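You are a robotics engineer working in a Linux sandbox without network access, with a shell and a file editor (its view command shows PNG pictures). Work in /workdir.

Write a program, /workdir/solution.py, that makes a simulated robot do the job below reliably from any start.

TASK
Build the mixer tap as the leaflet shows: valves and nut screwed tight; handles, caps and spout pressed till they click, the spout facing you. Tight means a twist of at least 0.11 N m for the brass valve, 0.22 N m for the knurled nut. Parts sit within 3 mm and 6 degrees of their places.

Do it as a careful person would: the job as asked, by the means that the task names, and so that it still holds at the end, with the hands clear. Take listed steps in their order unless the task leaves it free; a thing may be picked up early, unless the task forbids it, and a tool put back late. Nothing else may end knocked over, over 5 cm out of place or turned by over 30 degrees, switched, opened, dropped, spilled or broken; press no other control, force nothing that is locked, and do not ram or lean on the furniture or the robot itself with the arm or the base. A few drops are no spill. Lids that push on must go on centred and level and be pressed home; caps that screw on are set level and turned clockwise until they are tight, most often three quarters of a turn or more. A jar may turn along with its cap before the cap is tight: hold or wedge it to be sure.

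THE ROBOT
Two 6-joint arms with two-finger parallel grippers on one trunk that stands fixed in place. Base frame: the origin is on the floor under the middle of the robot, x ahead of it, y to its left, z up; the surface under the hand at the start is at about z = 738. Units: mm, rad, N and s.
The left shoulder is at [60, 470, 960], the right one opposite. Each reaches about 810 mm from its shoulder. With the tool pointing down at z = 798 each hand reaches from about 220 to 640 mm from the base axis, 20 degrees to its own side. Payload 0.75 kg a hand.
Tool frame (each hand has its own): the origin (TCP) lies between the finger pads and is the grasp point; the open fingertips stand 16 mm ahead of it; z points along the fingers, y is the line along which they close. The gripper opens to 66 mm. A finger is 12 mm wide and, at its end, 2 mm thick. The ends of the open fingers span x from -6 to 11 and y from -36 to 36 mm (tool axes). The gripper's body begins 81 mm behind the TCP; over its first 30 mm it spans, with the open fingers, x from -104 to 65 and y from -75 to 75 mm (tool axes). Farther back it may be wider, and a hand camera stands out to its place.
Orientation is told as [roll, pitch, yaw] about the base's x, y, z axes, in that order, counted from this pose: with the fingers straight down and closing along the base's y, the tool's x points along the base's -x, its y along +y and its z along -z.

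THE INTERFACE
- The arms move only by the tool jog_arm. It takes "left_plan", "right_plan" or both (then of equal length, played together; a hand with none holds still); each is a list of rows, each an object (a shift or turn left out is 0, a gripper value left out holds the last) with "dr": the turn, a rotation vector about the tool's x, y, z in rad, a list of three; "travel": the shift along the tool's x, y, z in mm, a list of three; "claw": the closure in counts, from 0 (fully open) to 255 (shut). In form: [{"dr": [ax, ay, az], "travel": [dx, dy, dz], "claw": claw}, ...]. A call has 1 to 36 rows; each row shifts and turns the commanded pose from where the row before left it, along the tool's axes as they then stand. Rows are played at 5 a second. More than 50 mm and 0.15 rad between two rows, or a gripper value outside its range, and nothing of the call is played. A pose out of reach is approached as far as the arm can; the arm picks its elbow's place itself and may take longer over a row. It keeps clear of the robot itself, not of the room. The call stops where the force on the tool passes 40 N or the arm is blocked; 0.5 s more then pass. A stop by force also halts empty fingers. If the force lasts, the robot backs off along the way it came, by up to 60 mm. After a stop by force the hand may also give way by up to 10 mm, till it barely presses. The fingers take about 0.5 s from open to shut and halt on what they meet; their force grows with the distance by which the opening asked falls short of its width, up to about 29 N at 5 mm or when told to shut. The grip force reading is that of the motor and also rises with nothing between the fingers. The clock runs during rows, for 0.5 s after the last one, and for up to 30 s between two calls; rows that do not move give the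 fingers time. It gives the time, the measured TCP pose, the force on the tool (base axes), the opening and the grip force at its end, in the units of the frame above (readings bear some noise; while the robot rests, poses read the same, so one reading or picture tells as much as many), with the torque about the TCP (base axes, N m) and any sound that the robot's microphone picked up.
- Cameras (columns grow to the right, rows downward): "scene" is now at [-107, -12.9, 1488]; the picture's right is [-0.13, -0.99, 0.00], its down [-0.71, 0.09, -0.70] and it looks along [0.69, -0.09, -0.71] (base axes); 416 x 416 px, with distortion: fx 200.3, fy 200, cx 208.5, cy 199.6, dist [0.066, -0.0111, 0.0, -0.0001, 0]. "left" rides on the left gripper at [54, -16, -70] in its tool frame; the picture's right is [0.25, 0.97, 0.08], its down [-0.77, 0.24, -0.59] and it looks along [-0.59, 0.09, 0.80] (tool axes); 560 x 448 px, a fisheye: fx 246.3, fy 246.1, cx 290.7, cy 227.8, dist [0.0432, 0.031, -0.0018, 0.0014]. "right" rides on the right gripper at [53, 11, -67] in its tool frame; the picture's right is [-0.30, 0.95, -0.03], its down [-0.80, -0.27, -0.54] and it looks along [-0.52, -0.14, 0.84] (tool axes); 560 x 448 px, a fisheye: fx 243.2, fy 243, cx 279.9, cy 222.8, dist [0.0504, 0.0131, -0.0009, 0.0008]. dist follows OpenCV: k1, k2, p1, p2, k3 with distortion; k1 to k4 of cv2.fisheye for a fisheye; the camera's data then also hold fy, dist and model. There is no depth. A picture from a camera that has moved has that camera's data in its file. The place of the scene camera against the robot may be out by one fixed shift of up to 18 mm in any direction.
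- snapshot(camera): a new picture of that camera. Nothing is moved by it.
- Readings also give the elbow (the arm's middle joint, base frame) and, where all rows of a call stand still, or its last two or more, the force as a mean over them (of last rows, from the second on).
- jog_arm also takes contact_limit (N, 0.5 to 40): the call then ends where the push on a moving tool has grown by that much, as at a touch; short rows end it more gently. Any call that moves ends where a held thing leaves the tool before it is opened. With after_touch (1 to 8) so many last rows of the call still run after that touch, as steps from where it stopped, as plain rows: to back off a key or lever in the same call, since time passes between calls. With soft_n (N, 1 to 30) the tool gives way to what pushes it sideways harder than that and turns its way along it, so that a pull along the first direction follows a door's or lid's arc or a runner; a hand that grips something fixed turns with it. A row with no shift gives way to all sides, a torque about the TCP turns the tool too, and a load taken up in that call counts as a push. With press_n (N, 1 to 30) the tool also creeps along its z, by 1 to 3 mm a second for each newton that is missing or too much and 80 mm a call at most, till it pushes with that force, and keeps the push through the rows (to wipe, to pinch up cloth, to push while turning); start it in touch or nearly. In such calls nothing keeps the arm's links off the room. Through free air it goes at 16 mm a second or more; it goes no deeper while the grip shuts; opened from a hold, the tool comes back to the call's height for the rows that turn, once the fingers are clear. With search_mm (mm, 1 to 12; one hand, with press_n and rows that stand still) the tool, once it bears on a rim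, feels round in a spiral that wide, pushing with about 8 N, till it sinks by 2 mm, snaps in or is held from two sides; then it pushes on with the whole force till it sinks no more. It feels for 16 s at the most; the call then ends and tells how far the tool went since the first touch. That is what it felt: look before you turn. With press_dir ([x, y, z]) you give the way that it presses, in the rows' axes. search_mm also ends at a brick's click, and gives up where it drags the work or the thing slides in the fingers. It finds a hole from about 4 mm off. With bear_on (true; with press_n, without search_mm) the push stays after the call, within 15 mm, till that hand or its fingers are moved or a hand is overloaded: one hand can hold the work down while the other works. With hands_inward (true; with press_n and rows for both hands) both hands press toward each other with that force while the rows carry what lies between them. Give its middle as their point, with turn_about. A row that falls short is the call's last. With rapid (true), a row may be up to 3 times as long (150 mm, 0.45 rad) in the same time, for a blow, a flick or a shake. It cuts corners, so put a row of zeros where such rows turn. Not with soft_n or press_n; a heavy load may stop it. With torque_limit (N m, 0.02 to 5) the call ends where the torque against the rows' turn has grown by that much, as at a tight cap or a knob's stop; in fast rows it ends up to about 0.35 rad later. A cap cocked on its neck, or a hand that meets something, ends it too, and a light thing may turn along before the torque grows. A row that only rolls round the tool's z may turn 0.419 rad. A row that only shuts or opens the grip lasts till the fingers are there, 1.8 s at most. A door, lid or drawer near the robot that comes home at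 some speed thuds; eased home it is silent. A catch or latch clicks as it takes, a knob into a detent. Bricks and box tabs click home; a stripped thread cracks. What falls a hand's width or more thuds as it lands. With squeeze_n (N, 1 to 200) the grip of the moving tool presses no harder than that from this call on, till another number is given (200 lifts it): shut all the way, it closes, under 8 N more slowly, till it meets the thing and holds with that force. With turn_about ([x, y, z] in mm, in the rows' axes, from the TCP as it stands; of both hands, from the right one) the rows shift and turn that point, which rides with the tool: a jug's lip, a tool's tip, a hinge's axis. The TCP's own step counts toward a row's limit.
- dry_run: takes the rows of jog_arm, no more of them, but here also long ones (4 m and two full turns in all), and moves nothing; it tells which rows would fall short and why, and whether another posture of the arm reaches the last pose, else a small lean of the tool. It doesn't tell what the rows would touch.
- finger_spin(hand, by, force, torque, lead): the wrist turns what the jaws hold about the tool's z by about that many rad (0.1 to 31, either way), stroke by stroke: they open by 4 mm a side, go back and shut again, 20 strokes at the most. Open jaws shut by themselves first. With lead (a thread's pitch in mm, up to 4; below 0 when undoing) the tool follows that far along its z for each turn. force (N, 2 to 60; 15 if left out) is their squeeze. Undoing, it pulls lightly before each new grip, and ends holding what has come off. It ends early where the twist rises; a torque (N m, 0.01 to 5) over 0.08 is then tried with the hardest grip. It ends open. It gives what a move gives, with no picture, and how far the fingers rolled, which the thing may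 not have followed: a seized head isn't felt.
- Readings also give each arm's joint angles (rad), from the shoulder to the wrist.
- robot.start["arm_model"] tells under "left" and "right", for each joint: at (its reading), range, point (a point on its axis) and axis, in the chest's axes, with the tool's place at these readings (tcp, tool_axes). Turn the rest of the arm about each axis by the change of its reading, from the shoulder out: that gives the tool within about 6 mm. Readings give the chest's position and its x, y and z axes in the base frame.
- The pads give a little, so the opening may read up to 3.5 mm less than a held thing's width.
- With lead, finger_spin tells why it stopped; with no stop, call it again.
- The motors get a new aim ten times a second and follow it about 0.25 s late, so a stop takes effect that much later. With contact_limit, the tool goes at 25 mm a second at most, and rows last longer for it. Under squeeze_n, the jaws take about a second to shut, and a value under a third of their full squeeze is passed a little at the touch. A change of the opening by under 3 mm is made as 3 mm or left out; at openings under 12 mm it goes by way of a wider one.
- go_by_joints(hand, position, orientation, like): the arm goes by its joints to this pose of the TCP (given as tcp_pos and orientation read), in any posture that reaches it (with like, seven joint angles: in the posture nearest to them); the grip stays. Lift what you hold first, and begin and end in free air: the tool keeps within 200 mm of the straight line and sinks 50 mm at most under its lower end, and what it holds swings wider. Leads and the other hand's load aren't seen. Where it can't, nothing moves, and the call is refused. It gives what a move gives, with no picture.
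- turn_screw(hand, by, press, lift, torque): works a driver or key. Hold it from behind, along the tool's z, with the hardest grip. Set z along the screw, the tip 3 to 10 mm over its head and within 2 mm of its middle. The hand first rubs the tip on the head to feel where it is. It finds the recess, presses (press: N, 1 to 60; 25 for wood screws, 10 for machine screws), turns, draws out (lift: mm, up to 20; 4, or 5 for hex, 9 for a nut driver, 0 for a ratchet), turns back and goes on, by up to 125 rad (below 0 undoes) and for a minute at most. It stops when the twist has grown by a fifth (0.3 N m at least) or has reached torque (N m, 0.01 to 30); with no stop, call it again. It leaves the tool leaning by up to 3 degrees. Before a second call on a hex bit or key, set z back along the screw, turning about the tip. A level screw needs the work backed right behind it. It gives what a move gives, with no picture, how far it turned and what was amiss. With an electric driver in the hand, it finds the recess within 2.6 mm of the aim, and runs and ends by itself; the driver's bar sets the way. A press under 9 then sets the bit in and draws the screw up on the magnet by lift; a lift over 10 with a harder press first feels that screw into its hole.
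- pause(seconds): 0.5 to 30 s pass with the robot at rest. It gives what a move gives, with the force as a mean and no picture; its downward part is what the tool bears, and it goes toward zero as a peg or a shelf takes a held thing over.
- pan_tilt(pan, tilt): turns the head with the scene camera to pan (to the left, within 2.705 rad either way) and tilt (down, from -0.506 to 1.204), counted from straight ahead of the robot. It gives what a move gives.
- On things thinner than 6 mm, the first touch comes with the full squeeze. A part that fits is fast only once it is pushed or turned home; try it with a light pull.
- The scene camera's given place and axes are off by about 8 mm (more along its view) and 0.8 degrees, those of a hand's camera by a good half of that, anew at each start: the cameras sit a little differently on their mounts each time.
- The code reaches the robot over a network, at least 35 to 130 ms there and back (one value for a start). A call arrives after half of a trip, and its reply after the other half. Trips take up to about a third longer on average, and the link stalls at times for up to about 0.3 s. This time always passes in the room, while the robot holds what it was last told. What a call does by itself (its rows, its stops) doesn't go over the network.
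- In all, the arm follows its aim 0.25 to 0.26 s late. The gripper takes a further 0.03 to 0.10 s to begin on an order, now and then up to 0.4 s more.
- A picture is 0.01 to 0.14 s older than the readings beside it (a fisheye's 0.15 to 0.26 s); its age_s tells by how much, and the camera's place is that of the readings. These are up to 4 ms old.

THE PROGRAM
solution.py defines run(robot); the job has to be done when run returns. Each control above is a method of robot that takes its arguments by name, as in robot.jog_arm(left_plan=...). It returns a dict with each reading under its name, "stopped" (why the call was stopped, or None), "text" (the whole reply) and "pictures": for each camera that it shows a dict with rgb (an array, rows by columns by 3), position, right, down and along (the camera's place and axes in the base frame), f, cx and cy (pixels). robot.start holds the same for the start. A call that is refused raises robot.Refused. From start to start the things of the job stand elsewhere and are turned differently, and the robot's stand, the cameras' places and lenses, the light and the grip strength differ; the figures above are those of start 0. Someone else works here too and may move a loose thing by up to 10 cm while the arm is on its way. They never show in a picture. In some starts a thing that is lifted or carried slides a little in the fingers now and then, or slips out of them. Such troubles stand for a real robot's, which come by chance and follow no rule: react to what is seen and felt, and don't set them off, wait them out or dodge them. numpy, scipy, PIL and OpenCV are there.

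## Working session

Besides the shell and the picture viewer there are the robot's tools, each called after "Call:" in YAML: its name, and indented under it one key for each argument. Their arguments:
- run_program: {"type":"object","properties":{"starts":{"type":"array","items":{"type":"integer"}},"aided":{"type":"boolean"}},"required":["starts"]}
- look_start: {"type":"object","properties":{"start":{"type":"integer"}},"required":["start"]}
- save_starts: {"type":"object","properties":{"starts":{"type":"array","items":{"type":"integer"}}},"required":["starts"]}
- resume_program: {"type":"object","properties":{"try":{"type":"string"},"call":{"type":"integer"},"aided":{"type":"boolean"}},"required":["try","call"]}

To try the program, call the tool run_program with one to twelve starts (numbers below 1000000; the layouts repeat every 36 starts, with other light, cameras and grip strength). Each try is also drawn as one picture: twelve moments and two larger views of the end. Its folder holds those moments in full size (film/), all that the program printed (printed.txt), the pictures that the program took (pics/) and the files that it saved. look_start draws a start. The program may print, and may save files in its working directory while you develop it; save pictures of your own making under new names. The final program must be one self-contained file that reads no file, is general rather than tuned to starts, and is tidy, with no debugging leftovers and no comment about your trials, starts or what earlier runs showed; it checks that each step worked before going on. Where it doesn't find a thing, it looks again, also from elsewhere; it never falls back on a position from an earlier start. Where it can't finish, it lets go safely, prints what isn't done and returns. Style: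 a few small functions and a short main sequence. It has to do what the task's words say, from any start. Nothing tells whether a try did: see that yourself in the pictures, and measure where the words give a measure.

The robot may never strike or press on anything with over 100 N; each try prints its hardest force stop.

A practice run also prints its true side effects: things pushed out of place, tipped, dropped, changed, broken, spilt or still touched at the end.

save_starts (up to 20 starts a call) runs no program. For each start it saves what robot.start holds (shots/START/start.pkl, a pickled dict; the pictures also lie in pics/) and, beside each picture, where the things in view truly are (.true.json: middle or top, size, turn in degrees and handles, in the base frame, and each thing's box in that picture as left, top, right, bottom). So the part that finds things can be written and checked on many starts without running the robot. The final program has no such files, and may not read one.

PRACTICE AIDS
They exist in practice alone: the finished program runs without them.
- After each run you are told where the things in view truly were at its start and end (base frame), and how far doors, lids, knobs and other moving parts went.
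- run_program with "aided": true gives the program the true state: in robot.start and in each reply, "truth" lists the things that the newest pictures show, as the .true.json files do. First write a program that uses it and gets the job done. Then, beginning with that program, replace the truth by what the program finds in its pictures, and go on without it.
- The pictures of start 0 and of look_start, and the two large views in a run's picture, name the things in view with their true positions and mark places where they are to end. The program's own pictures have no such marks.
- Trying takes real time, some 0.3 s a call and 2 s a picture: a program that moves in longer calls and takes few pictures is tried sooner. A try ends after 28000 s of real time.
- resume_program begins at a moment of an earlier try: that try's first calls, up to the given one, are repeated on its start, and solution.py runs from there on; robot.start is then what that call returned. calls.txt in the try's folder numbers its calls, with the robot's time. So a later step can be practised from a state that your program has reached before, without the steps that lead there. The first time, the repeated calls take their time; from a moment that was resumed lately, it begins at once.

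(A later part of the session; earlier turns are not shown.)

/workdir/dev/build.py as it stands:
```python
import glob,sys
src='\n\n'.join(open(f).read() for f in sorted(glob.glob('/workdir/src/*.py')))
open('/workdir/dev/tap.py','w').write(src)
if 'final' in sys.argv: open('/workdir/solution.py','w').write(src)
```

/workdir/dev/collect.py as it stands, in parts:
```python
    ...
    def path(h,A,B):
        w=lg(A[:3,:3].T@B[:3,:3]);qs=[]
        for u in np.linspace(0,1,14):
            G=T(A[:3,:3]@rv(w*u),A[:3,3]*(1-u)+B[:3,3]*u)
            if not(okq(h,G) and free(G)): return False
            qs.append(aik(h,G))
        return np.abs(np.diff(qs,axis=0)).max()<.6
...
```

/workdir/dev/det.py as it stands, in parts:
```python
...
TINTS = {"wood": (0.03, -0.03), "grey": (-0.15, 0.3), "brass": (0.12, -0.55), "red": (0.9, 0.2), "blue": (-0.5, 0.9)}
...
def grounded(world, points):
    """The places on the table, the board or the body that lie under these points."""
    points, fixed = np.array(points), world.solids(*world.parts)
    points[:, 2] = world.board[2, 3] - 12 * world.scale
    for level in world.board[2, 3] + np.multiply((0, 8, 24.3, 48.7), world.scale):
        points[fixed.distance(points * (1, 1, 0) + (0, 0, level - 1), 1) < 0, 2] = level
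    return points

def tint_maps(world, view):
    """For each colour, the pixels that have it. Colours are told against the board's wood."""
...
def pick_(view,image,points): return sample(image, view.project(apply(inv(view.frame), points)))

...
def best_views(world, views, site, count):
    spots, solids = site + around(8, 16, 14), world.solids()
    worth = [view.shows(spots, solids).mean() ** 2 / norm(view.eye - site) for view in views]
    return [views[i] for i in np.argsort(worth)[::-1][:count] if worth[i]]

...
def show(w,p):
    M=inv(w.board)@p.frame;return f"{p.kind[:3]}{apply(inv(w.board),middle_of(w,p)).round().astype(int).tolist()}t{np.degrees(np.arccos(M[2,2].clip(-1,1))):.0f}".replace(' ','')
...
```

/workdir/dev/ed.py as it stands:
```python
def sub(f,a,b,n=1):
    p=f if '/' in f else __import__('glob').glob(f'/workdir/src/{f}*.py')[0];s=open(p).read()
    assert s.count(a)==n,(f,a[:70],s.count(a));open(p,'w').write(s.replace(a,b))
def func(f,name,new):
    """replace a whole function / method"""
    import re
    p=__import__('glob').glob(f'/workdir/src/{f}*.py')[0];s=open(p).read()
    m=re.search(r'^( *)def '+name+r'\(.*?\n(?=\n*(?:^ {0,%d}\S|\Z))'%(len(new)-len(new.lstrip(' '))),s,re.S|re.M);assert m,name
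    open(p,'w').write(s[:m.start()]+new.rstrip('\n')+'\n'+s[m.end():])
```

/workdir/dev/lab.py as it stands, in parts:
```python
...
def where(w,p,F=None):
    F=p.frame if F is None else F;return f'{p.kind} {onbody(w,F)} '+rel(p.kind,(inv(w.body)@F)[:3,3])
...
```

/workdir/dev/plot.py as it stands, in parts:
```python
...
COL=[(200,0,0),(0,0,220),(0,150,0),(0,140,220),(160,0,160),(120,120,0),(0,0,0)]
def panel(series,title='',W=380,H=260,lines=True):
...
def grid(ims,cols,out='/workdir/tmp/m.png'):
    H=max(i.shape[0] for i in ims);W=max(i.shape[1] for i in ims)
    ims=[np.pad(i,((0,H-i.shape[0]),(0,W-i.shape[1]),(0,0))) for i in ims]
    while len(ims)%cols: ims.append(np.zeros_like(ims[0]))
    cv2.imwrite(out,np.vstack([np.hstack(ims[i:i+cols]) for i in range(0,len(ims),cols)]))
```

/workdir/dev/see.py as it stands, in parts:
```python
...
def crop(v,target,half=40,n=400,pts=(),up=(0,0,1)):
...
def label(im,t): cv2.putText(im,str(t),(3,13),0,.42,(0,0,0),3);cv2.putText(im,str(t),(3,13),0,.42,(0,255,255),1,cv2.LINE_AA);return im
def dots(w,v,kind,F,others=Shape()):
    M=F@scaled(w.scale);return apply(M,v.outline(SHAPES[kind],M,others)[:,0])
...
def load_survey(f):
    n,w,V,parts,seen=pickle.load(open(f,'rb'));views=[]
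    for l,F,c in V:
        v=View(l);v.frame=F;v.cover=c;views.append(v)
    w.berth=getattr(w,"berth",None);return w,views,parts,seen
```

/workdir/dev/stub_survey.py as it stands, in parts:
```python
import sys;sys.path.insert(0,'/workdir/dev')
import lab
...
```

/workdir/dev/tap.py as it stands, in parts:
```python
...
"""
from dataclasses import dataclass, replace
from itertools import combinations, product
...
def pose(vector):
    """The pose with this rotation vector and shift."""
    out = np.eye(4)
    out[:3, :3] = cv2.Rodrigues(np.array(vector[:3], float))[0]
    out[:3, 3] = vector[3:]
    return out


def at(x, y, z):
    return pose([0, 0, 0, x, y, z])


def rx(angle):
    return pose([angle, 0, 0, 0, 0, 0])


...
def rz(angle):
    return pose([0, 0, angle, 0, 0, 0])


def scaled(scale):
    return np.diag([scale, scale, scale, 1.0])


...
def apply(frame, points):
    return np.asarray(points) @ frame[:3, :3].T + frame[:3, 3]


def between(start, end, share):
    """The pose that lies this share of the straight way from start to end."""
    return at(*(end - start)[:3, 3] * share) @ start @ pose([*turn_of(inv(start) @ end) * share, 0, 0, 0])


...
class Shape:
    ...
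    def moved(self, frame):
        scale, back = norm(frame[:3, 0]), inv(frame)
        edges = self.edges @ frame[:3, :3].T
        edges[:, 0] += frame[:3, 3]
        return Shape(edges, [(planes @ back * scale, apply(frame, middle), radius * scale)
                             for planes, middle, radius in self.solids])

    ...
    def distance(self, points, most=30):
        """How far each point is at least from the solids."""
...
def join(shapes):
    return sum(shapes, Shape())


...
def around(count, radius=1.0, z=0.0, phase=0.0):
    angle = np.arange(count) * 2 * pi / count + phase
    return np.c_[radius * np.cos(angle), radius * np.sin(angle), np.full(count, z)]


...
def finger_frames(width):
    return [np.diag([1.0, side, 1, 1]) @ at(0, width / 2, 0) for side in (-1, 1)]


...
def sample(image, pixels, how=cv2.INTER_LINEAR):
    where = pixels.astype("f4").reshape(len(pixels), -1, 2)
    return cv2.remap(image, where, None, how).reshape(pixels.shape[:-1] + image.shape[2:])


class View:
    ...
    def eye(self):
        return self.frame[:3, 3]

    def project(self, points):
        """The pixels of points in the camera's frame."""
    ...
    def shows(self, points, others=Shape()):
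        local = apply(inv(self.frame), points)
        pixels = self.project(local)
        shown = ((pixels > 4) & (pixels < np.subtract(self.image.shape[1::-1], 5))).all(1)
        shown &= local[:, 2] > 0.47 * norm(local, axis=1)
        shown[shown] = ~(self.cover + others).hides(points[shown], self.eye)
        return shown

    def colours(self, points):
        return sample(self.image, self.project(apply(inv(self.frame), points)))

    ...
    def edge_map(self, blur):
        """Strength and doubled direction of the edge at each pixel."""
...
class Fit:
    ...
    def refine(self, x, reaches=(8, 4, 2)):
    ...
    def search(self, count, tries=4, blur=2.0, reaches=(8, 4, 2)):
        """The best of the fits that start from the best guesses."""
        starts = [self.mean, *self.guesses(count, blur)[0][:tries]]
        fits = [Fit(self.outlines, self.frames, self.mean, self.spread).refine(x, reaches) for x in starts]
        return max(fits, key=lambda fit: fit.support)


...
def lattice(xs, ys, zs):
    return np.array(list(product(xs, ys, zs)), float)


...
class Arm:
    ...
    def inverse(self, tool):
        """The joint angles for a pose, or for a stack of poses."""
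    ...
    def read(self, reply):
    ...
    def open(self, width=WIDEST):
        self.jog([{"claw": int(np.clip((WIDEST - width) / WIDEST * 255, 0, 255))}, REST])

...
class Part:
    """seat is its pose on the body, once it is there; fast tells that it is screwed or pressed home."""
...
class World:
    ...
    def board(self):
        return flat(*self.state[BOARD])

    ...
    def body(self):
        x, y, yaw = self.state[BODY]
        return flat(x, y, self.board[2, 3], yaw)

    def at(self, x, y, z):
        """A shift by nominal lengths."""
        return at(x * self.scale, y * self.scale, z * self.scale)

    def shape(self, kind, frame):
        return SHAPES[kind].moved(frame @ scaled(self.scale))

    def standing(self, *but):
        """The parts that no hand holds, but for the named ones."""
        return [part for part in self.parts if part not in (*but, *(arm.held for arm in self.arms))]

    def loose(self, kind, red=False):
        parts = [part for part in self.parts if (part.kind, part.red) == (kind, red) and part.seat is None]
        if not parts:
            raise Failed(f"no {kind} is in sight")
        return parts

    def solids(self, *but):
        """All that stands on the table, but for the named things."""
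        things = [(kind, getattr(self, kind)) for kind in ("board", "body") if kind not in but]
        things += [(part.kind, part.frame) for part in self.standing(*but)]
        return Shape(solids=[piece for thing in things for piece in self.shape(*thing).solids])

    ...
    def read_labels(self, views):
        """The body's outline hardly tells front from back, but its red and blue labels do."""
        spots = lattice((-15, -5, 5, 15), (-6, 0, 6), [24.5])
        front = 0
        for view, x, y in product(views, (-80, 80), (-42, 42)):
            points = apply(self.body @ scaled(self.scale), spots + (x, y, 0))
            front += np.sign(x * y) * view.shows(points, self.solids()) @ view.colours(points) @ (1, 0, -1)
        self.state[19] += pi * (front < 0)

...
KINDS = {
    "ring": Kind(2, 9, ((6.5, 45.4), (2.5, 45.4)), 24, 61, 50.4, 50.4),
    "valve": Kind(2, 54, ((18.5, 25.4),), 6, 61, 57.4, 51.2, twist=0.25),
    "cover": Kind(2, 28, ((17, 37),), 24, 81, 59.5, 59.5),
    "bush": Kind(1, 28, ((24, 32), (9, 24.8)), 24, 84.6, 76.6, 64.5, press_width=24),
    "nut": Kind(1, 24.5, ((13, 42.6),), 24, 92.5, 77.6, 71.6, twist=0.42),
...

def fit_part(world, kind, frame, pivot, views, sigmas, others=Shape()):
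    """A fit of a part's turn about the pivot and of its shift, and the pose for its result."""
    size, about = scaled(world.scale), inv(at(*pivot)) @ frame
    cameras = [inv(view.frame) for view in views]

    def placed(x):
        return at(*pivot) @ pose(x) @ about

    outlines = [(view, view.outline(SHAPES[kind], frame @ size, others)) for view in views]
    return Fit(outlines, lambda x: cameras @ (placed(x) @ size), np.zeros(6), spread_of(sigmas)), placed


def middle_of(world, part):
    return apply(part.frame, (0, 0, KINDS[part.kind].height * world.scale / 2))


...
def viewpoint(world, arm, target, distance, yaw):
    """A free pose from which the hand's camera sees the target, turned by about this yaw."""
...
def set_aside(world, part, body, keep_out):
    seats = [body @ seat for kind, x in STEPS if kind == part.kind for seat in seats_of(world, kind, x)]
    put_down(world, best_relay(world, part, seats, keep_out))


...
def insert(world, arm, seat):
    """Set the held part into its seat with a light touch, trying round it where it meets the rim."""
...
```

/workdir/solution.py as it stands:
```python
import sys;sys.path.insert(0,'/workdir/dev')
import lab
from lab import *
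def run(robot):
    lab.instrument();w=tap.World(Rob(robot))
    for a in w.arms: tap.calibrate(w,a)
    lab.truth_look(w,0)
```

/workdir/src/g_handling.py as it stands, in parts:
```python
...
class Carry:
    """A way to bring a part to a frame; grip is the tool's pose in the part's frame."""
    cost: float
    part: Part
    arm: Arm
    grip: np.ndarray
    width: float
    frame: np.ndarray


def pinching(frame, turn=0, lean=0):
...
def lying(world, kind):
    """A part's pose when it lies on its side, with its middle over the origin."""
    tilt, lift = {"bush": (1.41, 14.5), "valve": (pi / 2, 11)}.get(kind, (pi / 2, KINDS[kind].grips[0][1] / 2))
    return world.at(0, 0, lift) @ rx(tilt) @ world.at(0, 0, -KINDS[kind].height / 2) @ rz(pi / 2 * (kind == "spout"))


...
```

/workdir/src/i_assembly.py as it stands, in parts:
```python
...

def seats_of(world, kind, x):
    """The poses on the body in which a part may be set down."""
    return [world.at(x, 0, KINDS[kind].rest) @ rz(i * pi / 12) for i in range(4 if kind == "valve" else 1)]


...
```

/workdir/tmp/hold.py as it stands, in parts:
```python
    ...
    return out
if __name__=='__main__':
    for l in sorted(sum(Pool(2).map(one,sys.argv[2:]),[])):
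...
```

```bash
cd /workdir/dev && export OMP_NUM_THREADS=1 OPENBLAS_NUM_THREADS=1 && cat > ../tmp/t1.py <<'E'
import sys;sys.path.insert(0,'/workdir/dev')
from det import *
def sites2(world, views, blur, pw):
    points = grounded(world, apply(world.board, lattice(range(-580, 581, 5), range(-280, 201, 5), [0])))
    logs, count = 0, 0
    for view in views:
        field = view.edge_map(1.0)
        bent = cv2.GaussianBlur(norm(field, axis=2), (0, 0), blur) - norm(cv2.GaussianBlur(field, (0, 0), blur), axis=2)
        maps = [(0.01 + bent) * (0.01 + cv2.GaussianBlur(tint, (0, 0), blur)).clip(0,pw) for tint in view.tints.values()]
        shown = view.shows(points + (0, 0, 14), world.solids())
        logs, count = logs + shown * np.log([1e-6+pick_(view, m, points + (0, 0, 14)) for m in maps]), count + shown
    return points,np.exp(logs / count.clip(1)) * (count > 1) * np.where(points[:, 2] > world.board[2, 3] + 15, 0.15, 1)
R={}
for f in sorted(glob.glob('../tmp/sv/*_54.pkl')):
    w,V,parts,seen=load_survey(f)
    for v in V: v.tints=tint_maps(w,v)
    for blur,pw in ((10,.25),(13,.25),(13,1),(16,.2)):
        P,SC=sites2(w,V,blur,pw)
        for sg in (18,24):
            S={}
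            for c,score in zip(TINTS,SC.copy()):
                S[c]=[]
                for _ in range(25):
                    S[c].append(P[score.argmax()]);score-=score.max()*1.2*np.exp(-.5*(norm((P-S[c][-1])[:,:2],axis=1)/sg)**2)
            for p in parts:
                if p.kind=='spout': continue
                d=norm((S['brass' if p.kind=='valve' else 'grey' if p.kind!='cap' else 'red' if p.red else 'blue']-middle_of(w,p))[:,:2],axis=1)
                i=int(np.argmax(d<21)) if d.min()<21 else 30
                R.setdefault((blur,pw,sg),{}).setdefault(p.kind,[]).append((i,d[i] if i<30 else 21))
for k,r in R.items(): print(k,' '.join(f'{kk[:3]} {np.mean(x,0)[0]:.1f}/{np.max(x,0)[0]:.0f} d{np.mean(x,0)[1]:.0f}/{np.max(x,0)[1]:.0f}' for kk,x in sorted(r.items())))
E
python ../tmp/t1.py
```

```text
(10, 0.25, 18) bus 1.9/6 d7/15 cap 0.0/0 d7/13 cov 4.2/8 d5/10 han 1.1/4 d6/13 nut 4.2/6 d7/12 rin 7.0/11 d10/17 val 1.4/3 d16/21
(10, 0.25, 24) bus 1.9/6 d7/15 cap 0.0/0 d7/13 cov 4.2/8 d5/10 han 1.1/4 d6/13 nut 4.2/7 d7/12 rin 7.0/15 d10/17 val 3.1/30 d17/21
(13, 0.25, 18) bus 2.2/9 d5/11 cap 0.0/0 d5/12 cov 4.7/9 d6/13 han 1.3/5 d5/11 nut 4.5/8 d6/10 rin 5.8/10 d8/19 val 1.1/3 d14/21
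(13, 0.25, 24) bus 2.2/8 d5/11 cap 0.0/0 d5/12 cov 4.6/9 d6/13 han 1.3/5 d5/11 nut 4.6/8 d6/10 rin 5.8/10 d8/19 val 1.6/16 d15/21
(13, 1, 18) bus 1.8/5 d5/13 cap 0.0/0 d4/9 cov 4.8/12 d7/18 han 2.9/10 d6/15 nut 4.6/30 d9/21 rin 14.5/24 d7/12 val 0.5/1 d12/19
(13, 1, 24) bus 1.8/5 d5/13 cap 0.0/0 d4/9 cov 4.8/12 d7/18 han 2.8/9 d6/15 nut 4.6/30 d9/21 rin 13.7/23 d7/12 val 0.5/1 d12/19
(16, 0.2, 18) bus 3.2/11 d5/13 cap 0.0/0 d5/10 cov 5.3/12 d6/18 han 1.7/8 d5/12 nut 5.8/11 d6/10 rin 5.2/13 d8/19 val 0.9/3 d15/21
(16, 0.2, 24) bus 3.1/9 d5/13 cap 0.0/0 d5/10 cov 5.3/10 d6/18 han 1.6/8 d5/12 nut 5.8/10 d6/10 rin 5.2/18 d8/19 val 1.7/30 d15/21
```

```bash
cd /workdir/dev && export OMP_NUM_THREADS=1 OPENBLAS_NUM_THREADS=1 && cat > ../tmp/t2.py <<'E'
import sys;sys.path.insert(0,'/workdir/dev')
from det import *
from plot import COL
D={k:[[],[],[],[]] for k in KINDS}
for f in sorted(glob.glob('../tmp/sv/*_54.pkl')):
    n,w,_,parts,seen=pickle.load(open(f,'rb'));F=pickle.load(open(f[:-4]+'.hyp','rb'));best={}
    for sup,tint,depth,score,h in F:
        if depth>7: continue
        p=min(parts,key=lambda p:norm(middle_of(w,h)-middle_of(w,p)));d=norm(middle_of(w,h)-middle_of(w,p))
        c=3 if d>25 else 2 if p.kind!=h.kind else 0 if d<7 and abs(np.arccos(p.frame[2,2].clip(-1,1))-np.arccos(h.frame[2,2].clip(-1,1)))<.25 else 1
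        key=(id(p),h.kind,c)
        if sup>best.get(key,(0,))[0]: best[key]=(sup,tint,score)
    for (_,k,c),x in best.items(): D[k][c].append(x)
grid([panel([(np.array(x)[:,0],np.array(x)[:,j]) if x else ([.3],[.3]) for x in D[k]],k,lines=False,W=220,H=230) for j in (1,2) for k in list(KINDS)[:7]],7)
print({k:len(v[0]) for k,v in D.items()})
E
python ../tmp/t2.py
```

```text
{'ring': 32, 'valve': 40, 'cover': 39, 'bush': 20, 'nut': 20, 'handle': 40, 'cap': 40, 'spout': 0}
```

View /workdir/tmp/m.png

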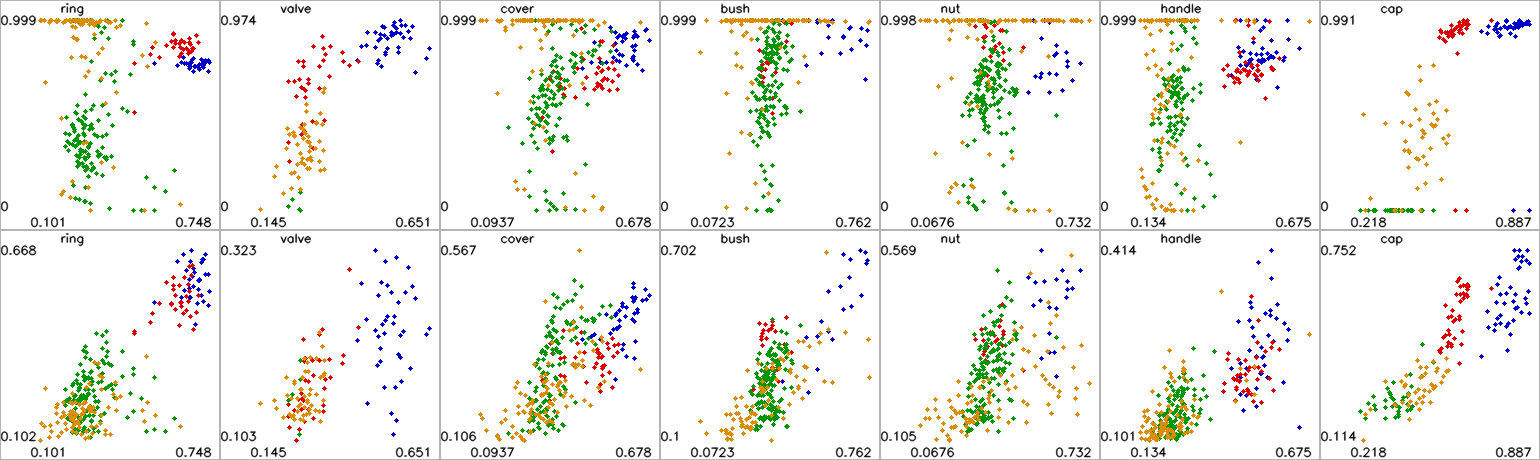

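```bash
cd /workdir/dev && export OMP_NUM_THREADS=1 OPENBLAS_NUM_THREADS=1 && cat > ../tmp/t3.py <<'E'
import sys;sys.path.insert(0,'/workdir/dev')
from det import *
L=[]
for f in sorted(glob.glob('../tmp/sv/*_54.pkl')):
    n,w,_,parts,seen=pickle.load(open(f,'rb'));F=pickle.load(open(f[:-4]+'.hyp','rb'))
    c=[(sup,f,h,show(w,h),depth) for sup,tint,depth,score,h in F if depth<7 and tint>.6 and min(norm(middle_of(w,h)-middle_of(w,p)) for p in parts)>25]
    if c: L.append(max(c,key=lambda x:x[0]))
ims=[]
for sup,f,h,s,depth in sorted(L,key=lambda x:-x[0])[:8]:
    w,V,parts,seen=load_survey(f);B=best_views(w,V,middle_of(w,h)-(0,0,12),6);print(f,round(sup,2),s,round(depth),[len(dots(w,v,h.kind,h.frame,w.solids())) for v in B])
    ims.append(crop(B[0],middle_of(w,h),60,190,[dots(w,B[0],h.kind,h.frame,w.solids())],up=(1,0,0)))
grid(ims,8)
E
python ../tmp/t3.py
```

```text
../tmp/sv/9_54.pkl 0.76 bus[-9,-234,-1]t76 -1 [34, 55]
../tmp/sv/51_54.pkl 0.76 bus[234,-234,2]t76 -1 [55, 22]
../tmp/sv/56_54.pkl 0.73 nut[62,-224,11]t104 -1 [98, 59]
../tmp/sv/54_54.pkl 0.68 nut[211,-230,9]t104 -1 [91, 72]
../tmp/sv/25_54.pkl 0.68 nut[-88,-230,9]t105 -1 [98, 74]
../tmp/sv/14_54.pkl 0.67 nut[186,-228,9]t101 -1 [98, 72]
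../tmp/sv/49_54.pkl 0.66 nut[123,-200,7]t94 -1 [98, 98, 4]
../tmp/sv/53_54.pkl 0.61 nut[189,-229,11]t104 -1 [84, 69]
```

View /workdir/tmp/m.png

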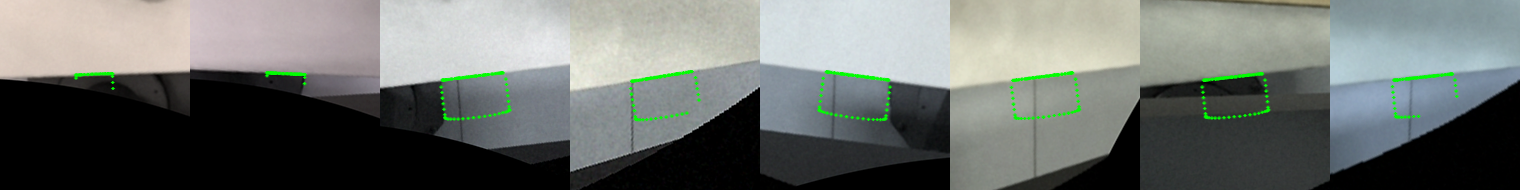

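```bash
cd /workdir && export OMP_NUM_THREADS=1 OPENBLAS_NUM_THREADS=1 && cat > src/g2_search.py <<'E'
# ---------------------------------------------------------------- searching for loose parts

TINTS = {"wood": (0.03, -0.03), "grey": (-0.15, 0.3), "brass": (0.12, -0.55),
         "red": (0.9, 0.2), "blue": (-0.5, 0.9)}


def tint_maps(world, view):
    """For each colour, the pixels that have it. Colours are told against the board's wood."""
    def chroma(colours):
        return np.log((colours[..., ::2] + 5) / (colours[..., 1:2] + 5))

    wood = apply(world.board, lattice(range(-340, 341, 20), range(-130, 131, 20), [0]))
    wood = np.median(view.values(view.image, wood)[view.shows(wood, world.solids())], 0)
    nearest = np.argmin([norm(chroma(view.image) - chroma(wood) - tint, axis=2) for tint in TINTS.values()], 0)
    return {colour: (nearest == i).astype("f4") for i, colour in enumerate(TINTS)}


def grounded(world, points):
    """The places on the table, the board or the body that lie under these points."""
    points, fixed = np.array(points), world.solids(*world.parts)
    points[:, 2] = world.board[2, 3] - 12 * world.scale
    for level in world.board[2, 3] + np.multiply((0, 8, 24.3, 48.7), world.scale):
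        points[fixed.distance(points * (1, 1, 0) + (0, 0, level - 1), 1) < 0, 2] = level
    return points


def sites(world, views, colour, count):
    """The places round which the pictures are richest in bent edges and in this colour."""
    points = apply(between(world.board, world.berth, 0.5), lattice(range(-600, 601, 5), range(-260, 221, 5), [0]))
    points, logs, shown = grounded(world, points), [], []
    for view in views:
        field = view.edge_map(1.0)
        total, straight, tint = (cv2.GaussianBlur(image, (0, 0), 13)
                                 for image in (norm(field, axis=2), field, view.tints[colour]))
        rich = (0.01 + total - norm(straight, axis=2)) * (0.01 + tint).clip(0, 0.25)
        logs.append(np.log(1e-6 + view.values(rich, points + (0, 0, 14))))
        shown.append(view.shows(points + (0, 0, 14), world.solids()))
    seen = np.sum(shown, 0)
    score = np.exp(np.sum(logs, 0, where=np.array(shown)) / seen.clip(1)) * (seen > 2)
    score[points[:, 2] > world.board[2, 3] + 15] *= 0.15
    for _ in range(count):
        site = points[score.argmax()]
        score -= 1.2 * score.max() * np.exp(-0.5 * (norm((points - site)[:, :2], axis=1) / 18) ** 2)
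        yield site


def rests(world, kind, site):
    """The poses in which a part may lie there: any side up, on each level nearby or across a step."""
    x, y, z = (grounded(world, site + around(16, 18)) - site).T
    roll, pitch, rise = np.linalg.lstsq(np.c_[y, -x, np.ones(16)], z, rcond=None)[0]
    planes = [at(0, 0, level) for level in {0, *z.round(1)}] + [pose([roll, pitch, 0, 0, 0, rise])] * int(np.ptp(z) > 9)
    upright = np.eye(4), world.at(0, 0, KINDS[kind].height) @ rx(pi)
    poses = [rz(i * pi / 6) @ way for i in range(max(1, 12 // KINDS[kind].sides)) for way in upright]
    poses += [rz(i * pi / 6) @ lying(world, kind) for i in range(0 if kind == "ring" else 12)]
    return [at(*site) @ plane @ way for plane, way in product(planes, poses)]


def clearest(world, views, point):
    """The six views that show this place best."""
    spots, solids = point + around(8, 16), world.solids()
    worth = [view.shows(spots, solids).mean() ** 2 / norm(view.eye - point) for view in views]
    return [views[i] for i in np.argsort(worth)[:-7:-1]]


def merit(world, views, part):
    """Fit a supposed part closely; tells how well its edges, its colour and its way of lying agree."""
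    solids = world.solids()
    for sigmas, reach in (((0.1, 0.1, 0.15, 3, 3, 2), 4), ((0.05, 0.05, 0.1, 2, 2, 1), 3)):
        fit, placed = fit_part(world, part.kind, part.frame, middle_of(world, part), views, sigmas, solids)
        part.frame = placed(fit.refine(fit.x, (reach, 2)).x)
    inner = part.frame @ world.at(0, 0, KINDS[part.kind].height / 10) @ scaled(0.8 * world.scale)
    tinted = sum(view.values(view.tints[part.colour], apply(inner, edges[:, 0])).sum()
                 for view, edges in fit.outlines if len(edges))
    found = np.concatenate(fit.found)
    if tinted < len(found) / 2 or solids.distance(world.shape(part.kind, part.frame).edges[:, 0]).min() < -7:
        return 0
    return found.sum() / (len(found) + 100) + 0.025 * part.frame[2, 2]


def matches(world, views, kind, colour, frames):
    """The three best matches near any of these frames, each with its merit."""
    guesses = []
    for frame in frames:
        pivot = middle_of(world, Part(kind, colour, frame))
        fit, placed = fit_part(world, kind, frame, pivot, views[:4], (0.01, 0.01, 0.15, 10, 10, 0.1))
        draws, scores = fit.guesses(2000 if kind == "valve" else 600, 1.5)
        guesses.append((scores[0], Part(kind, colour, placed(draws[0]))))
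    guesses.sort(key=lambda guess: -guess[0])
    return [(merit(world, views, part), part) for _, part in guesses[:3]]


def find_parts(world, views):
    """Search the pictures for all parts that are neither held nor on the tap."""
    former = [part for part in world.standing() if part.seat is None and part.kind != "spout"]
    world.parts = [part for part in world.parts if part not in former]
    missing = Counter(step[:2] for step in STEPS) - Counter((part.kind, part.colour) for part in world.parts)
    found = [(merit(world, clearest(world, views, middle_of(world, part)), part), part) for part in former]
    for colour in TINTS:
        kinds = [kind for kind, its in missing.elements() if its == colour]
        for site in sites(world, views, colour, len(kinds) + 7) if kinds else ():
            near = clearest(world, views, site + (0, 0, 14))
            for kind in sorted(set(kinds)):
                found += matches(world, near, kind, colour, rests(world, kind, site))
    for worth, part in sorted(found, key=lambda pair: -pair[0]):
        if worth > 0.35 and missing[part.kind, part.colour] and world.solids("board", "body").distance(middle_of(world, part)[None]) > 3:
            missing[part.kind, part.colour] -= 1
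            world.parts.append(part)
    return found
E
mv src/g_handling.py src/g1_handling.py
python - <<'E'
import sys;sys.path.insert(0,'dev')
from ed import *
sub('a','from dataclasses import','from collections import Counter\nfrom dataclasses import')
func('c','colours','''    def values(self, image, points):
        """What an image of this view holds at these points."""
        return sample(image, self.project(apply(inv(self.frame), points)))
''')
sub('e','view.colours(points)','view.values(view.image, points)')
sub('e','''    frame: np.ndarray
    red: bool = False
''','''    colour: str
    frame: np.ndarray
''')
sub('e','def loose(self, kind, red=False)','def loose(self, kind, colour="grey")')
sub('e','(part.kind, part.red) == (kind, red)','(part.kind, part.colour) == (kind, colour)')
s=open('src/i_assembly.py').read();i=s.index('STEPS =');j=s.index('def seats_of');open('src/i_assembly.py','w').write(s[:i]+s[j:])
sub('f','''

def fit_part(''','''
# The leaflet's order: each part's kind, its colour and its place along the body.
STEPS = [("ring", "grey", -80), ("ring", "grey", 80), ("valve", "brass", -80), ("valve", "brass", 80),
         ("cover", "grey", -80), ("cover", "grey", 80), ("bush", "grey", 0), ("nut", "grey", 0),
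         ("handle", "grey", -80), ("handle", "grey", 80), ("cap", "red", -80), ("cap", "blue", 80),
         ("spout", "grey", 0)]


def fit_part(''')
sub('h','for kind, x in STEPS','for kind, _, x in STEPS')
sub('/workdir/dev/see.py','''w.berth=getattr(w,"berth",None);''','''w.berth=w.board if getattr(w,"berth",None) is None else w.berth
    for p in w.parts+(parts or []): p.colour=getattr(p,'colour',None) or {'valve':'brass','cap':'red' if getattr(p,'red',0) else 'blue'}.get(p.kind,'grey')
    ''')
E
python dev/build.py; cat > dev/det.py <<'E'
from see import *
import time,sys
def show(w,p):
    M=inv(w.board)@p.frame;return f"{p.kind[:3]}{apply(inv(w.board),middle_of(w,p)).round().astype(int).tolist()}t{np.degrees(np.arccos(M[2,2].clip(-1,1))):.0f}".replace(' ','')
tilt=lambda p:np.degrees(np.arccos(p.frame[2,2].clip(-1,1)))
if __name__=='__main__':
    for f in sys.argv[1:]:
        w,V,parts,seen=load_survey(f);t=time.time()
        for v in V: v.tints=tint_maps(w,v)
        F=find_parts(w,V);M={id(p):m for m,p in F};bad=[];mar=[]
        for p in parts:
            h=min(w.parts,key=lambda h:norm(middle_of(w,h)-middle_of(w,p)));d=norm(middle_of(w,h)-middle_of(w,p))
            if id(h) not in M and d<20: continue
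            if (h.kind,h.colour)!=(p.kind,p.colour) or d>5 or abs(tilt(h)-tilt(p))>8: bad.append(f'{show(w,p)}->{show(w,h)}')
            riv=max([(m,f'{q.kind[:3]}t{tilt(q):.0f}') for m,q in F if (norm(middle_of(w,q)-middle_of(w,h))<20 and (q.kind!=h.kind or q.frame[:3,2]@h.frame[:3,2]<.8)) or (q.kind==h.kind and min(norm(middle_of(w,q)-middle_of(w,o)) for o in w.parts)>20)]+[(0,'')])
            mar.append((M.get(id(h),0)-riv[0],f'{h.kind[:3]}{M.get(id(h),0):.2f}>{riv[1]}'))
        print(f[10:-4],round(time.time()-t),'s min',' '.join(f'{m:.2f}{k[:3]}' for m,k in sorted((M[id(p)],p.kind) for p in w.parts if id(p) in M)[:2]),'| margins',' '.join(f'{m:.2f}:{s}' for m,s in sorted(mar)[:3]),'BAD' if bad else '',*bad)
E
cd dev; ls ../tmp/sv/*_54.pkl | xargs -P2 -n5 python det.py 2>&1 | tail -24
```

```text
28_54 25 s min 0.41val 0.44han | margins 0.06:han0.44>hant178 0.08:han0.56>hant178 0.11:cap0.51>capt179 
32_54 24 s min 0.42val 0.45han | margins 0.11:han0.56>hant178 0.12:han0.45>hant178 0.14:cap0.56>capt179 
38_54 23 s min 0.36val 0.38cov | margins 0.07:han0.43>hant175 0.08:cov0.38>covt85 0.08:han0.41>hant174 BAD cov[319,-152,8]t26->cov[318,-154,6]t11
42_54 23 s min 0.44val 0.49han | margins 0.08:han0.49>hant168 0.09:han0.52>hant176 0.13:cap0.53>capt178 
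44_54 20 s min 0.41val 0.42cov | margins 0.09:han0.50>hant178 0.11:cap0.44>capt179 0.11:han0.47>hant175 
14_54 25 s min 0.43val 0.44val | margins 0.09:han0.50>hant179 0.11:han0.52>hant175 0.13:cap0.56>capt178 
16_54 23 s min 0.36bus 0.43val | margins 0.09:bus0.36>bust5 0.09:han0.43>hant178 0.11:han0.52>hant175 
21_54 23 s min 0.40cap 0.44han | margins 0.08:han0.44>hant177 0.11:cap0.40>capt177 0.11:cap0.48>capt179 
23_54 22 s min 0.45val 0.46han | margins 0.11:cap0.48>capt179 0.11:cap0.51>capt178 0.11:han0.46>bust13 
25_54 24 s min 0.45val 0.47han | margins 0.10:han0.51>hant177 0.10:han0.47>hant175 0.12:cap0.52>capt178 
47_54 24 s min 0.43han 0.44val | margins 0.08:han0.49>hant178 0.10:cap0.45>capt179 0.12:han0.43>hant179 
48_54 21 s min 0.39val 0.39val | margins 0.06:han0.45>hant177 0.10:han0.50>hant176 0.12:cov0.50>covt177 
49_54 21 s min 0.38val 0.42val | margins 0.08:han0.45>hant176 0.11:han0.50>hant176 0.14:cap0.53>capt180 
51_54 23 s min 0.41val 0.44val | margins 0.08:han0.55>hant177 0.11:cap0.48>capt179 0.11:han0.50>hant178 
53_54 22 s min 0.40cov 0.48val | margins 0.05:han0.52>hant179 0.10:han0.51>hant174 0.14:cap0.54>capt178 BAD cov[-197,-150,9]t28->rin[-177,-88,12]t1
54_54 23 s min 0.42cap 0.43nut | margins 0.09:han0.53>hant176 0.10:han0.45>hant179 0.11:cap0.42>capt178 BAD bus[-375,40,13]t0->bus[-375,44,12]t10
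56_54 24 s min 0.42val 0.43cap | margins 0.06:han0.44>hant178 0.11:cap0.43>capt178 0.12:han0.53>hant175 
63_54 24 s min 0.43val 0.47han | margins 0.10:han0.47>hant175 0.12:han0.53>hant175 0.13:cap0.53>capt179 
65_54 22 s min 0.43han 0.43val | margins 0.05:han0.48>hant180 0.07:han0.43>hant177 0.07:han0.43>hant177 BAD cov[-35,116,13]t0->han[112,130,12]t3
9_54 22 s min 0.40val 0.45val | margins 0.08:han0.45>hant175 0.09:han0.51>hant178 0.12:cap0.49>capt179 
```

```bash
cd /workdir && export OMP_NUM_THREADS=1 OPENBLAS_NUM_THREADS=1 && python - <<'E'
import sys;sys.path.insert(0,'dev')
from ed import *
func('g2','find_parts','''def missing(world, colour):
    """The kinds of this colour of which a part has yet to be found."""
    lack = Counter(step[:2] for step in STEPS) - Counter((part.kind, part.colour) for part in world.parts)
    return [kind for kind, its in lack if its == colour]


def accept(world, found, least):
    """Take the best of these matches for missing parts, each in a place of its own."""
    for worth, part in sorted(found, key=lambda match: -match[0]):
        free = world.solids("board", "body").distance(middle_of(world, part)[None]) > 3
        if worth > least and free and part.kind in missing(world, part.colour):
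            world.parts.append(part)
    return found


def find_parts(world, views):
    """Search the pictures for all parts that are neither held nor on the tap: first where they were."""
    former = [part for part in world.standing() if part.seat is None and part.kind != "spout"]
    world.parts = [part for part in world.parts if part not in former]
    found = accept(world, [(merit(world, views, part), part) for part in former], SURE)
    for colour in TINTS:
        for site in sites(world, views, colour):
            if not missing(world, colour):
                break
            found += accept(world, [match for kind in missing(world, colour)
                                    for match in matches(world, views, kind, colour, rests(world, kind, site))], SURE)
    accept(world, found, LIKELY)
    return found
''')
sub('g2','def sites(world, views, colour, count)','def sites(world, views, colour)')
sub('g2','for _ in range(count):','for _ in range(30):')
sub('g2','"blue": (-0.5, 0.9)}\n','"blue": (-0.5, 0.9)}\nSURE, LIKELY = 0.45, 0.35\n')
func('g2','merit','''def merit(world, views, part):
    """Fit a supposed part closely; tells how well its edges, its colour and its way of lying agree."""
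    solids, views = world.solids(), clearest(world, views, middle_of(world, part))
    for share in (1, 1, 0.4):
        fit, placed = fit_part(world, part.kind, part.frame, middle_of(world, part), views,
                               np.multiply((0.1, 0.1, 0.15, 3, 3, 2), share), solids)
        fit = fit.search(500, 1, 1.0, (3, 2))
        part.frame = placed(fit.x)
        if fit.support < 0.28:
            return 0
    inner = part.frame @ world.at(0, 0, KINDS[part.kind].height / 10) @ scaled(0.8 * world.scale)
    tinted = sum(view.values(view.tints[part.colour], apply(inner, edges[:, 0])).sum()
                 for view, edges in fit.outlines if len(edges))
    found = np.concatenate(fit.found)
    if tinted < len(found) / 2 or solids.distance(world.shape(part.kind, part.frame).edges[:, 0]).min() < -7:
        return 0
    return found.sum() / (len(found) + 80 * (part.colour == "grey")) + 0.025 * part.frame[2, 2]
''')
func('g2','matches','''def matches(world, views, kind, colour, frames):
    """The three best matches near any of these frames, each with its merit."""
    parts, scores = [Part(kind, colour, frame) for frame in frames], []
    near = clearest(world, views, middle_of(world, parts[0]))[:4]
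    for part in parts:
        fit, placed = fit_part(world, kind, part.frame, middle_of(world, part), near, (0.01, 0.01, 0.15, 10, 10, 0.1))
        draws, agreement = fit.guesses(2000 if kind == "valve" else 600, 1.5)
        part.frame = placed(draws[0])
        scores.append(agreement[0])
    return [(merit(world, views, parts[i]), parts[i]) for i in np.argsort(scores)[-3:]]
''')
E
python dev/build.py; cd dev; ls ../tmp/sv/*_54.pkl | xargs -P2 -n5 python det.py 2>&1 | tail -24
```

```text
14_54 14 s min 0.51han 0.53val | margins 0.09:han0.51>hant179 0.11:han0.53>hant175 0.15:rin0.64>rint179 
16_54 29 s min 0.37bus 0.43han | margins 0.01:bus0.37>bust11 0.08:han0.43>hant178 0.10:han0.54>hant175 
21_54 12 s min 0.45han 0.49han | margins 0.09:han0.45>hant176 0.11:han0.49>hant174 0.11:cov0.53>covt178 
23_54 13 s min 0.47han 0.53cov | margins 0.11:han0.47>bust13 0.12:cov0.53>covt176 0.12:han0.57>hant174 
25_54 15 s min 0.48han 0.51nut | margins 0.10:han0.48>hant174 0.10:han0.52>hant177 0.14:nut0.51>covt173 
28_54 14 s min 0.45han 0.50val | margins 0.05:han0.45>hant178 0.08:han0.58>hant178 0.12:rin0.66>rint178 
32_54 15 s min 0.46han 0.47nut | margins 0.10:han0.46>hant179 0.11:han0.58>hant178 0.13:rin0.63>rint178 
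38_54 37 s min 0.42cov 0.42han | margins 0.07:han0.44>hant175 0.08:han0.42>hant174 0.09:cov0.42>covt85 
42_54 14 s min 0.50han 0.52val | margins 0.08:han0.50>hant169 0.09:han0.53>hant176 0.13:cov0.57>covt177 
44_54 12 s min 0.45cov 0.46cov | margins 0.10:han0.52>hant177 0.11:han0.49>hant175 0.13:rin0.63>rint178 BAD val[340,-147,1]t78->val[338,-151,0]t81
47_54 22 s min 0.44han 0.51han | margins 0.08:han0.51>hant178 0.10:han0.44>hant175 0.13:cov0.53>covt178 
48_54 14 s min 0.46han 0.47val | margins 0.06:han0.46>hant177 0.10:han0.51>hant175 0.12:nut0.50>covt174 
49_54 13 s min 0.46val 0.46han | margins 0.08:han0.46>hant176 0.10:han0.51>hant176 0.14:cov0.53>covt177 
51_54 14 s min 0.51han 0.52cov | margins 0.08:han0.56>hant176 0.10:han0.51>hant178 0.12:cov0.52>covt176 
53_54 20 s min 0.41cov 0.52han | margins 0.06:han0.53>hant179 0.09:han0.52>hant174 0.14:rin0.69>rint179 BAD cov[-197,-150,9]t28->rin[-177,-88,12]t1
54_54 21 s min 0.45nut 0.46bus | margins 0.08:han0.56>hant176 0.10:han0.46>hant179 0.11:cov0.50>covt179 
56_54 22 s min 0.45han 0.49nut | margins 0.05:han0.45>hant178 0.12:han0.55>hant175 0.14:cov0.55>covt177 
63_54 13 s min 0.48han 0.50val | margins 0.09:han0.48>hant175 0.11:han0.55>hant175 0.12:rin0.65>rint178 
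65_54 18 s min 0.45han 0.49han | margins 0.05:han0.49>hant179 0.08:han0.45>hant177 0.08:han0.45>hant177 BAD cov[-35,116,13]t0->han[112,129,12]t4
9_54 14 s min 0.46han 0.52han | margins 0.08:han0.52>hant177 0.08:han0.46>hant174 0.12:rin0.67>rint178 
```

```bash
cd /workdir/dev && export OMP_NUM_THREADS=1 OPENBLAS_NUM_THREADS=1 && cat > ../tmp/t3.py <<'E'
import sys;sys.path.insert(0,'/workdir/dev')
from det import *
ims=[]
for n,kind,xy in ((53,'cover',(-197,-150)),(65,'cover',(-35,116)),(16,'bush',(0,0)),(38,'cover',(319,-152))):
    w,V,parts,seen=load_survey(f'../tmp/sv/{n}_54.pkl')
    for v in V: v.tints=tint_maps(w,v)
    p=min((p for p in parts if p.kind==kind),key=lambda p:norm(apply(inv(w.board),middle_of(w,p))[:2]-xy))
    S=np.array(list(sites(w,V,'grey')));d=norm((S-middle_of(w,p))[:,:2],axis=1)
    F=matches(w,V,kind,'grey',rests(w,kind,S[d.argmin()]))
    print(n,d.argmin(),d.min(),[(round(m,2),show(w,q)) for m,q in F])
    G=find_parts(w,V);print([(round(m,2),show(w,q)) for m,q in G if q in w.parts and q.kind==kind])
    q=max(F,key=lambda f:f[0])[1]
    for v in clearest(w,V,middle_of(w,p)): ims.append(crop(v,middle_of(w,p),40,230,[dots(w,v,kind,q.frame,w.solids(*w.parts))],up=(1,0,0)))
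grid(ims,6)
E
python ../tmp/t3.py
```

```text
53 1 4.910249902494814 [(np.float64(0.27), 'cov[-191,-156,5]t95'), (np.float64(0.34), 'cov[-201,-151,4]t85'), (np.float64(0.3), 'cov[-186,-157,15]t86')]
[(np.float64(0.59), 'cov[275,-54,13]t1'), (np.float64(0.41), 'cov[-624,-137,4]t79')]
65 7 3.956553233096652 [(0, 'cov[-25,115,11]t86'), (np.float64(0.27), 'cov[-31,115,13]t177'), (np.float64(0.34), 'cov[-28,117,13]t6')]
[(np.float64(0.59), 'cov[245,70,14]t2')]
16 9 11.224956207931047 [(np.float64(0.29), 'bus[-422,74,4]t10'), (np.float64(0.37), 'bus[-433,76,3]t76'), (np.float64(0.28), 'bus[-432,74,1]t159')]
[(np.float64(0.37), 'bus[-433,76,3]t76')]
38 2 4.661247578913737 [(np.float64(0.29), 'cov[320,-151,2]t169'), (np.float64(0.34), 'cov[319,-152,3]t153'), (np.float64(0.47), 'cov[318,-153,7]t22')]
[(np.float64(0.47), 'cov[318,-153,7]t22'), (np.float64(0.42), 'cov[-312,-78,14]t1')]
```

View /workdir/tmp/m.png

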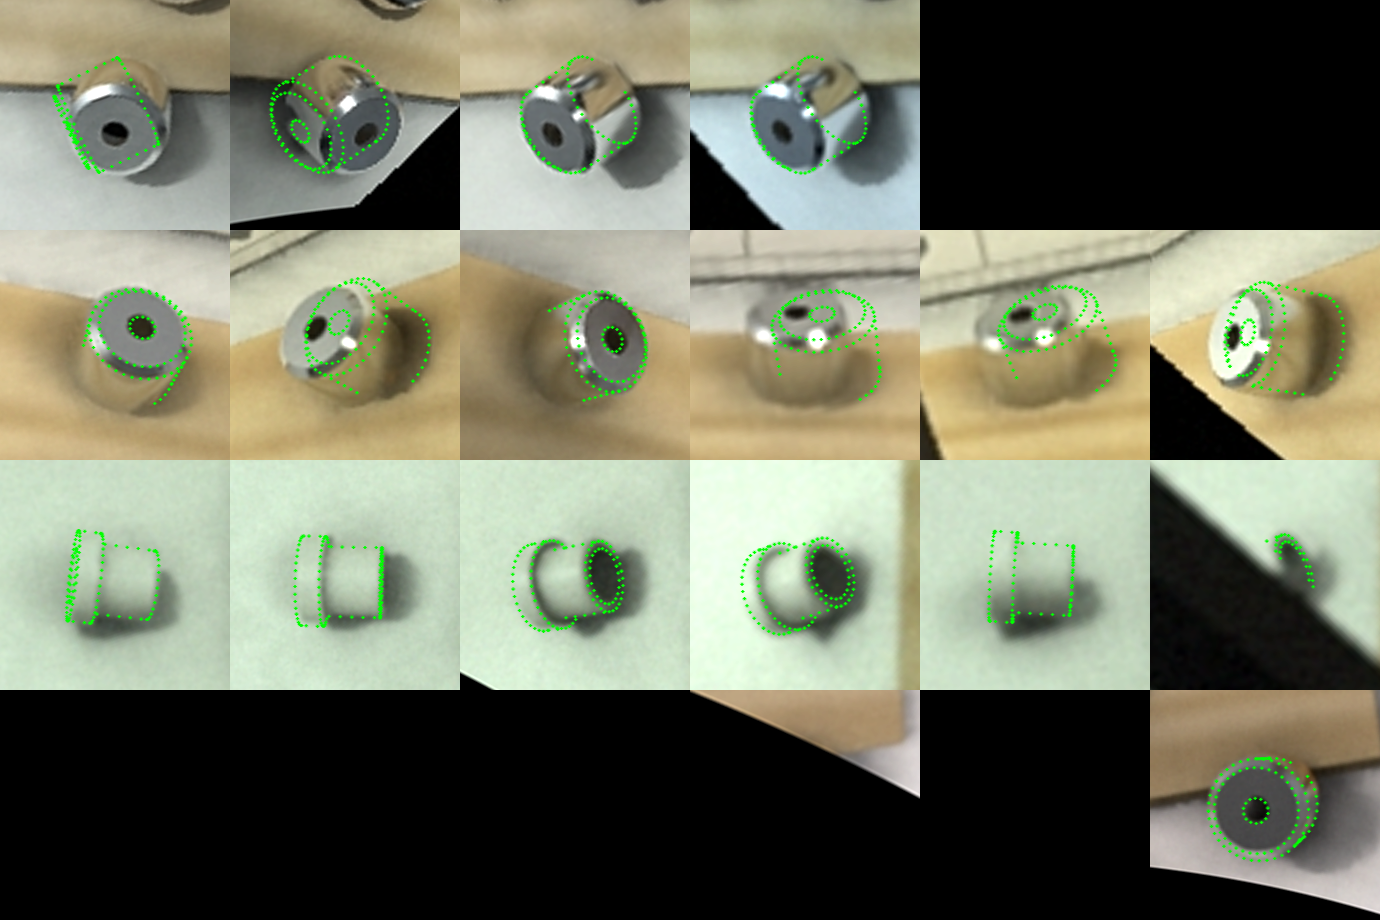

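```bash
cd /workdir/dev && export OMP_NUM_THREADS=1 OPENBLAS_NUM_THREADS=1 && cat > ../tmp/cov.py <<'E'
import sys;sys.path.insert(0,'/workdir/dev')
from det import *
A=[(x,y,0) for x,y in((90, 0), (30, -130), (200, -130), (380, -130), (420, 0), (250, 0), (360, 120),(190, 120), (30, 120))]
B=[(90,0,0),(70,-170,0),(230,-170,0),(400,-170,0),(400,-30,0),(250,-30,0),(370,110,0),(220,110,0),(60,110,0)]+[(x,-50,1.6) for x in(20,130,240,350,460)]
C=[(90,0,0),(110,-170,0),(350,-170,0),(350,-30,0),(350,110,0),(110,110,0)]+[(x,y,1.6) for x,y in((20,-110),(110,40),(200,-110),(290,40),(380,-110),(470,0))]
D=C[:6]+[(x,y,-t) for x,y,t in C[6:]]
ims=[]
for n in (38,53,49,54):
    w,V,parts,seen=load_survey(f'../tmp/sv/{n}_54.pkl')
    P=grounded(w,apply(w.board,lattice(range(-540,541,10),range(-220,201,10),[0])))+(0,0,14)
    for plan in (A,B,C,D):
        cnt=0;k=0
        for arm in w.arms:
            arm.angles=arm.inverse(arm.home)-arm.bias
            for x,y,t in plan:
                tool=viewpoint(w,arm,apply(w.board,(-arm.sign*x,y,0)),150,-arm.sign*t)
                if tool is None: continue
                arm.angles=arm.inverse(tool)-arm.bias;v=V[0 if arm.sign>0 else -1];v.frame=tool@arm.mount;k+=1
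                v.cover=join(FINGER_SOLID.moved(tool@f) for f in finger_frames(66))
                cnt=cnt+v.shows(P,w.solids())*(norm(P-v.eye,axis=1)<380)
        im=cv2.resize(cv2.applyColorMap((cnt.reshape(109,43).T[::-1]*40).clip(0,255).astype('u1'),cv2.COLORMAP_VIRIDIS),None,fx=3.4,fy=3.4,interpolation=0)
        cv2.rectangle(im,(int(17.5*3.4),int(6*3.4)),(int(91.5*3.4),int(34.7*3.4)),(0,0,255));ims.append(label(im,f'{n} {k}'))
grid(ims,4)
E
python ../tmp/cov.py
```

```text
(no output)
```

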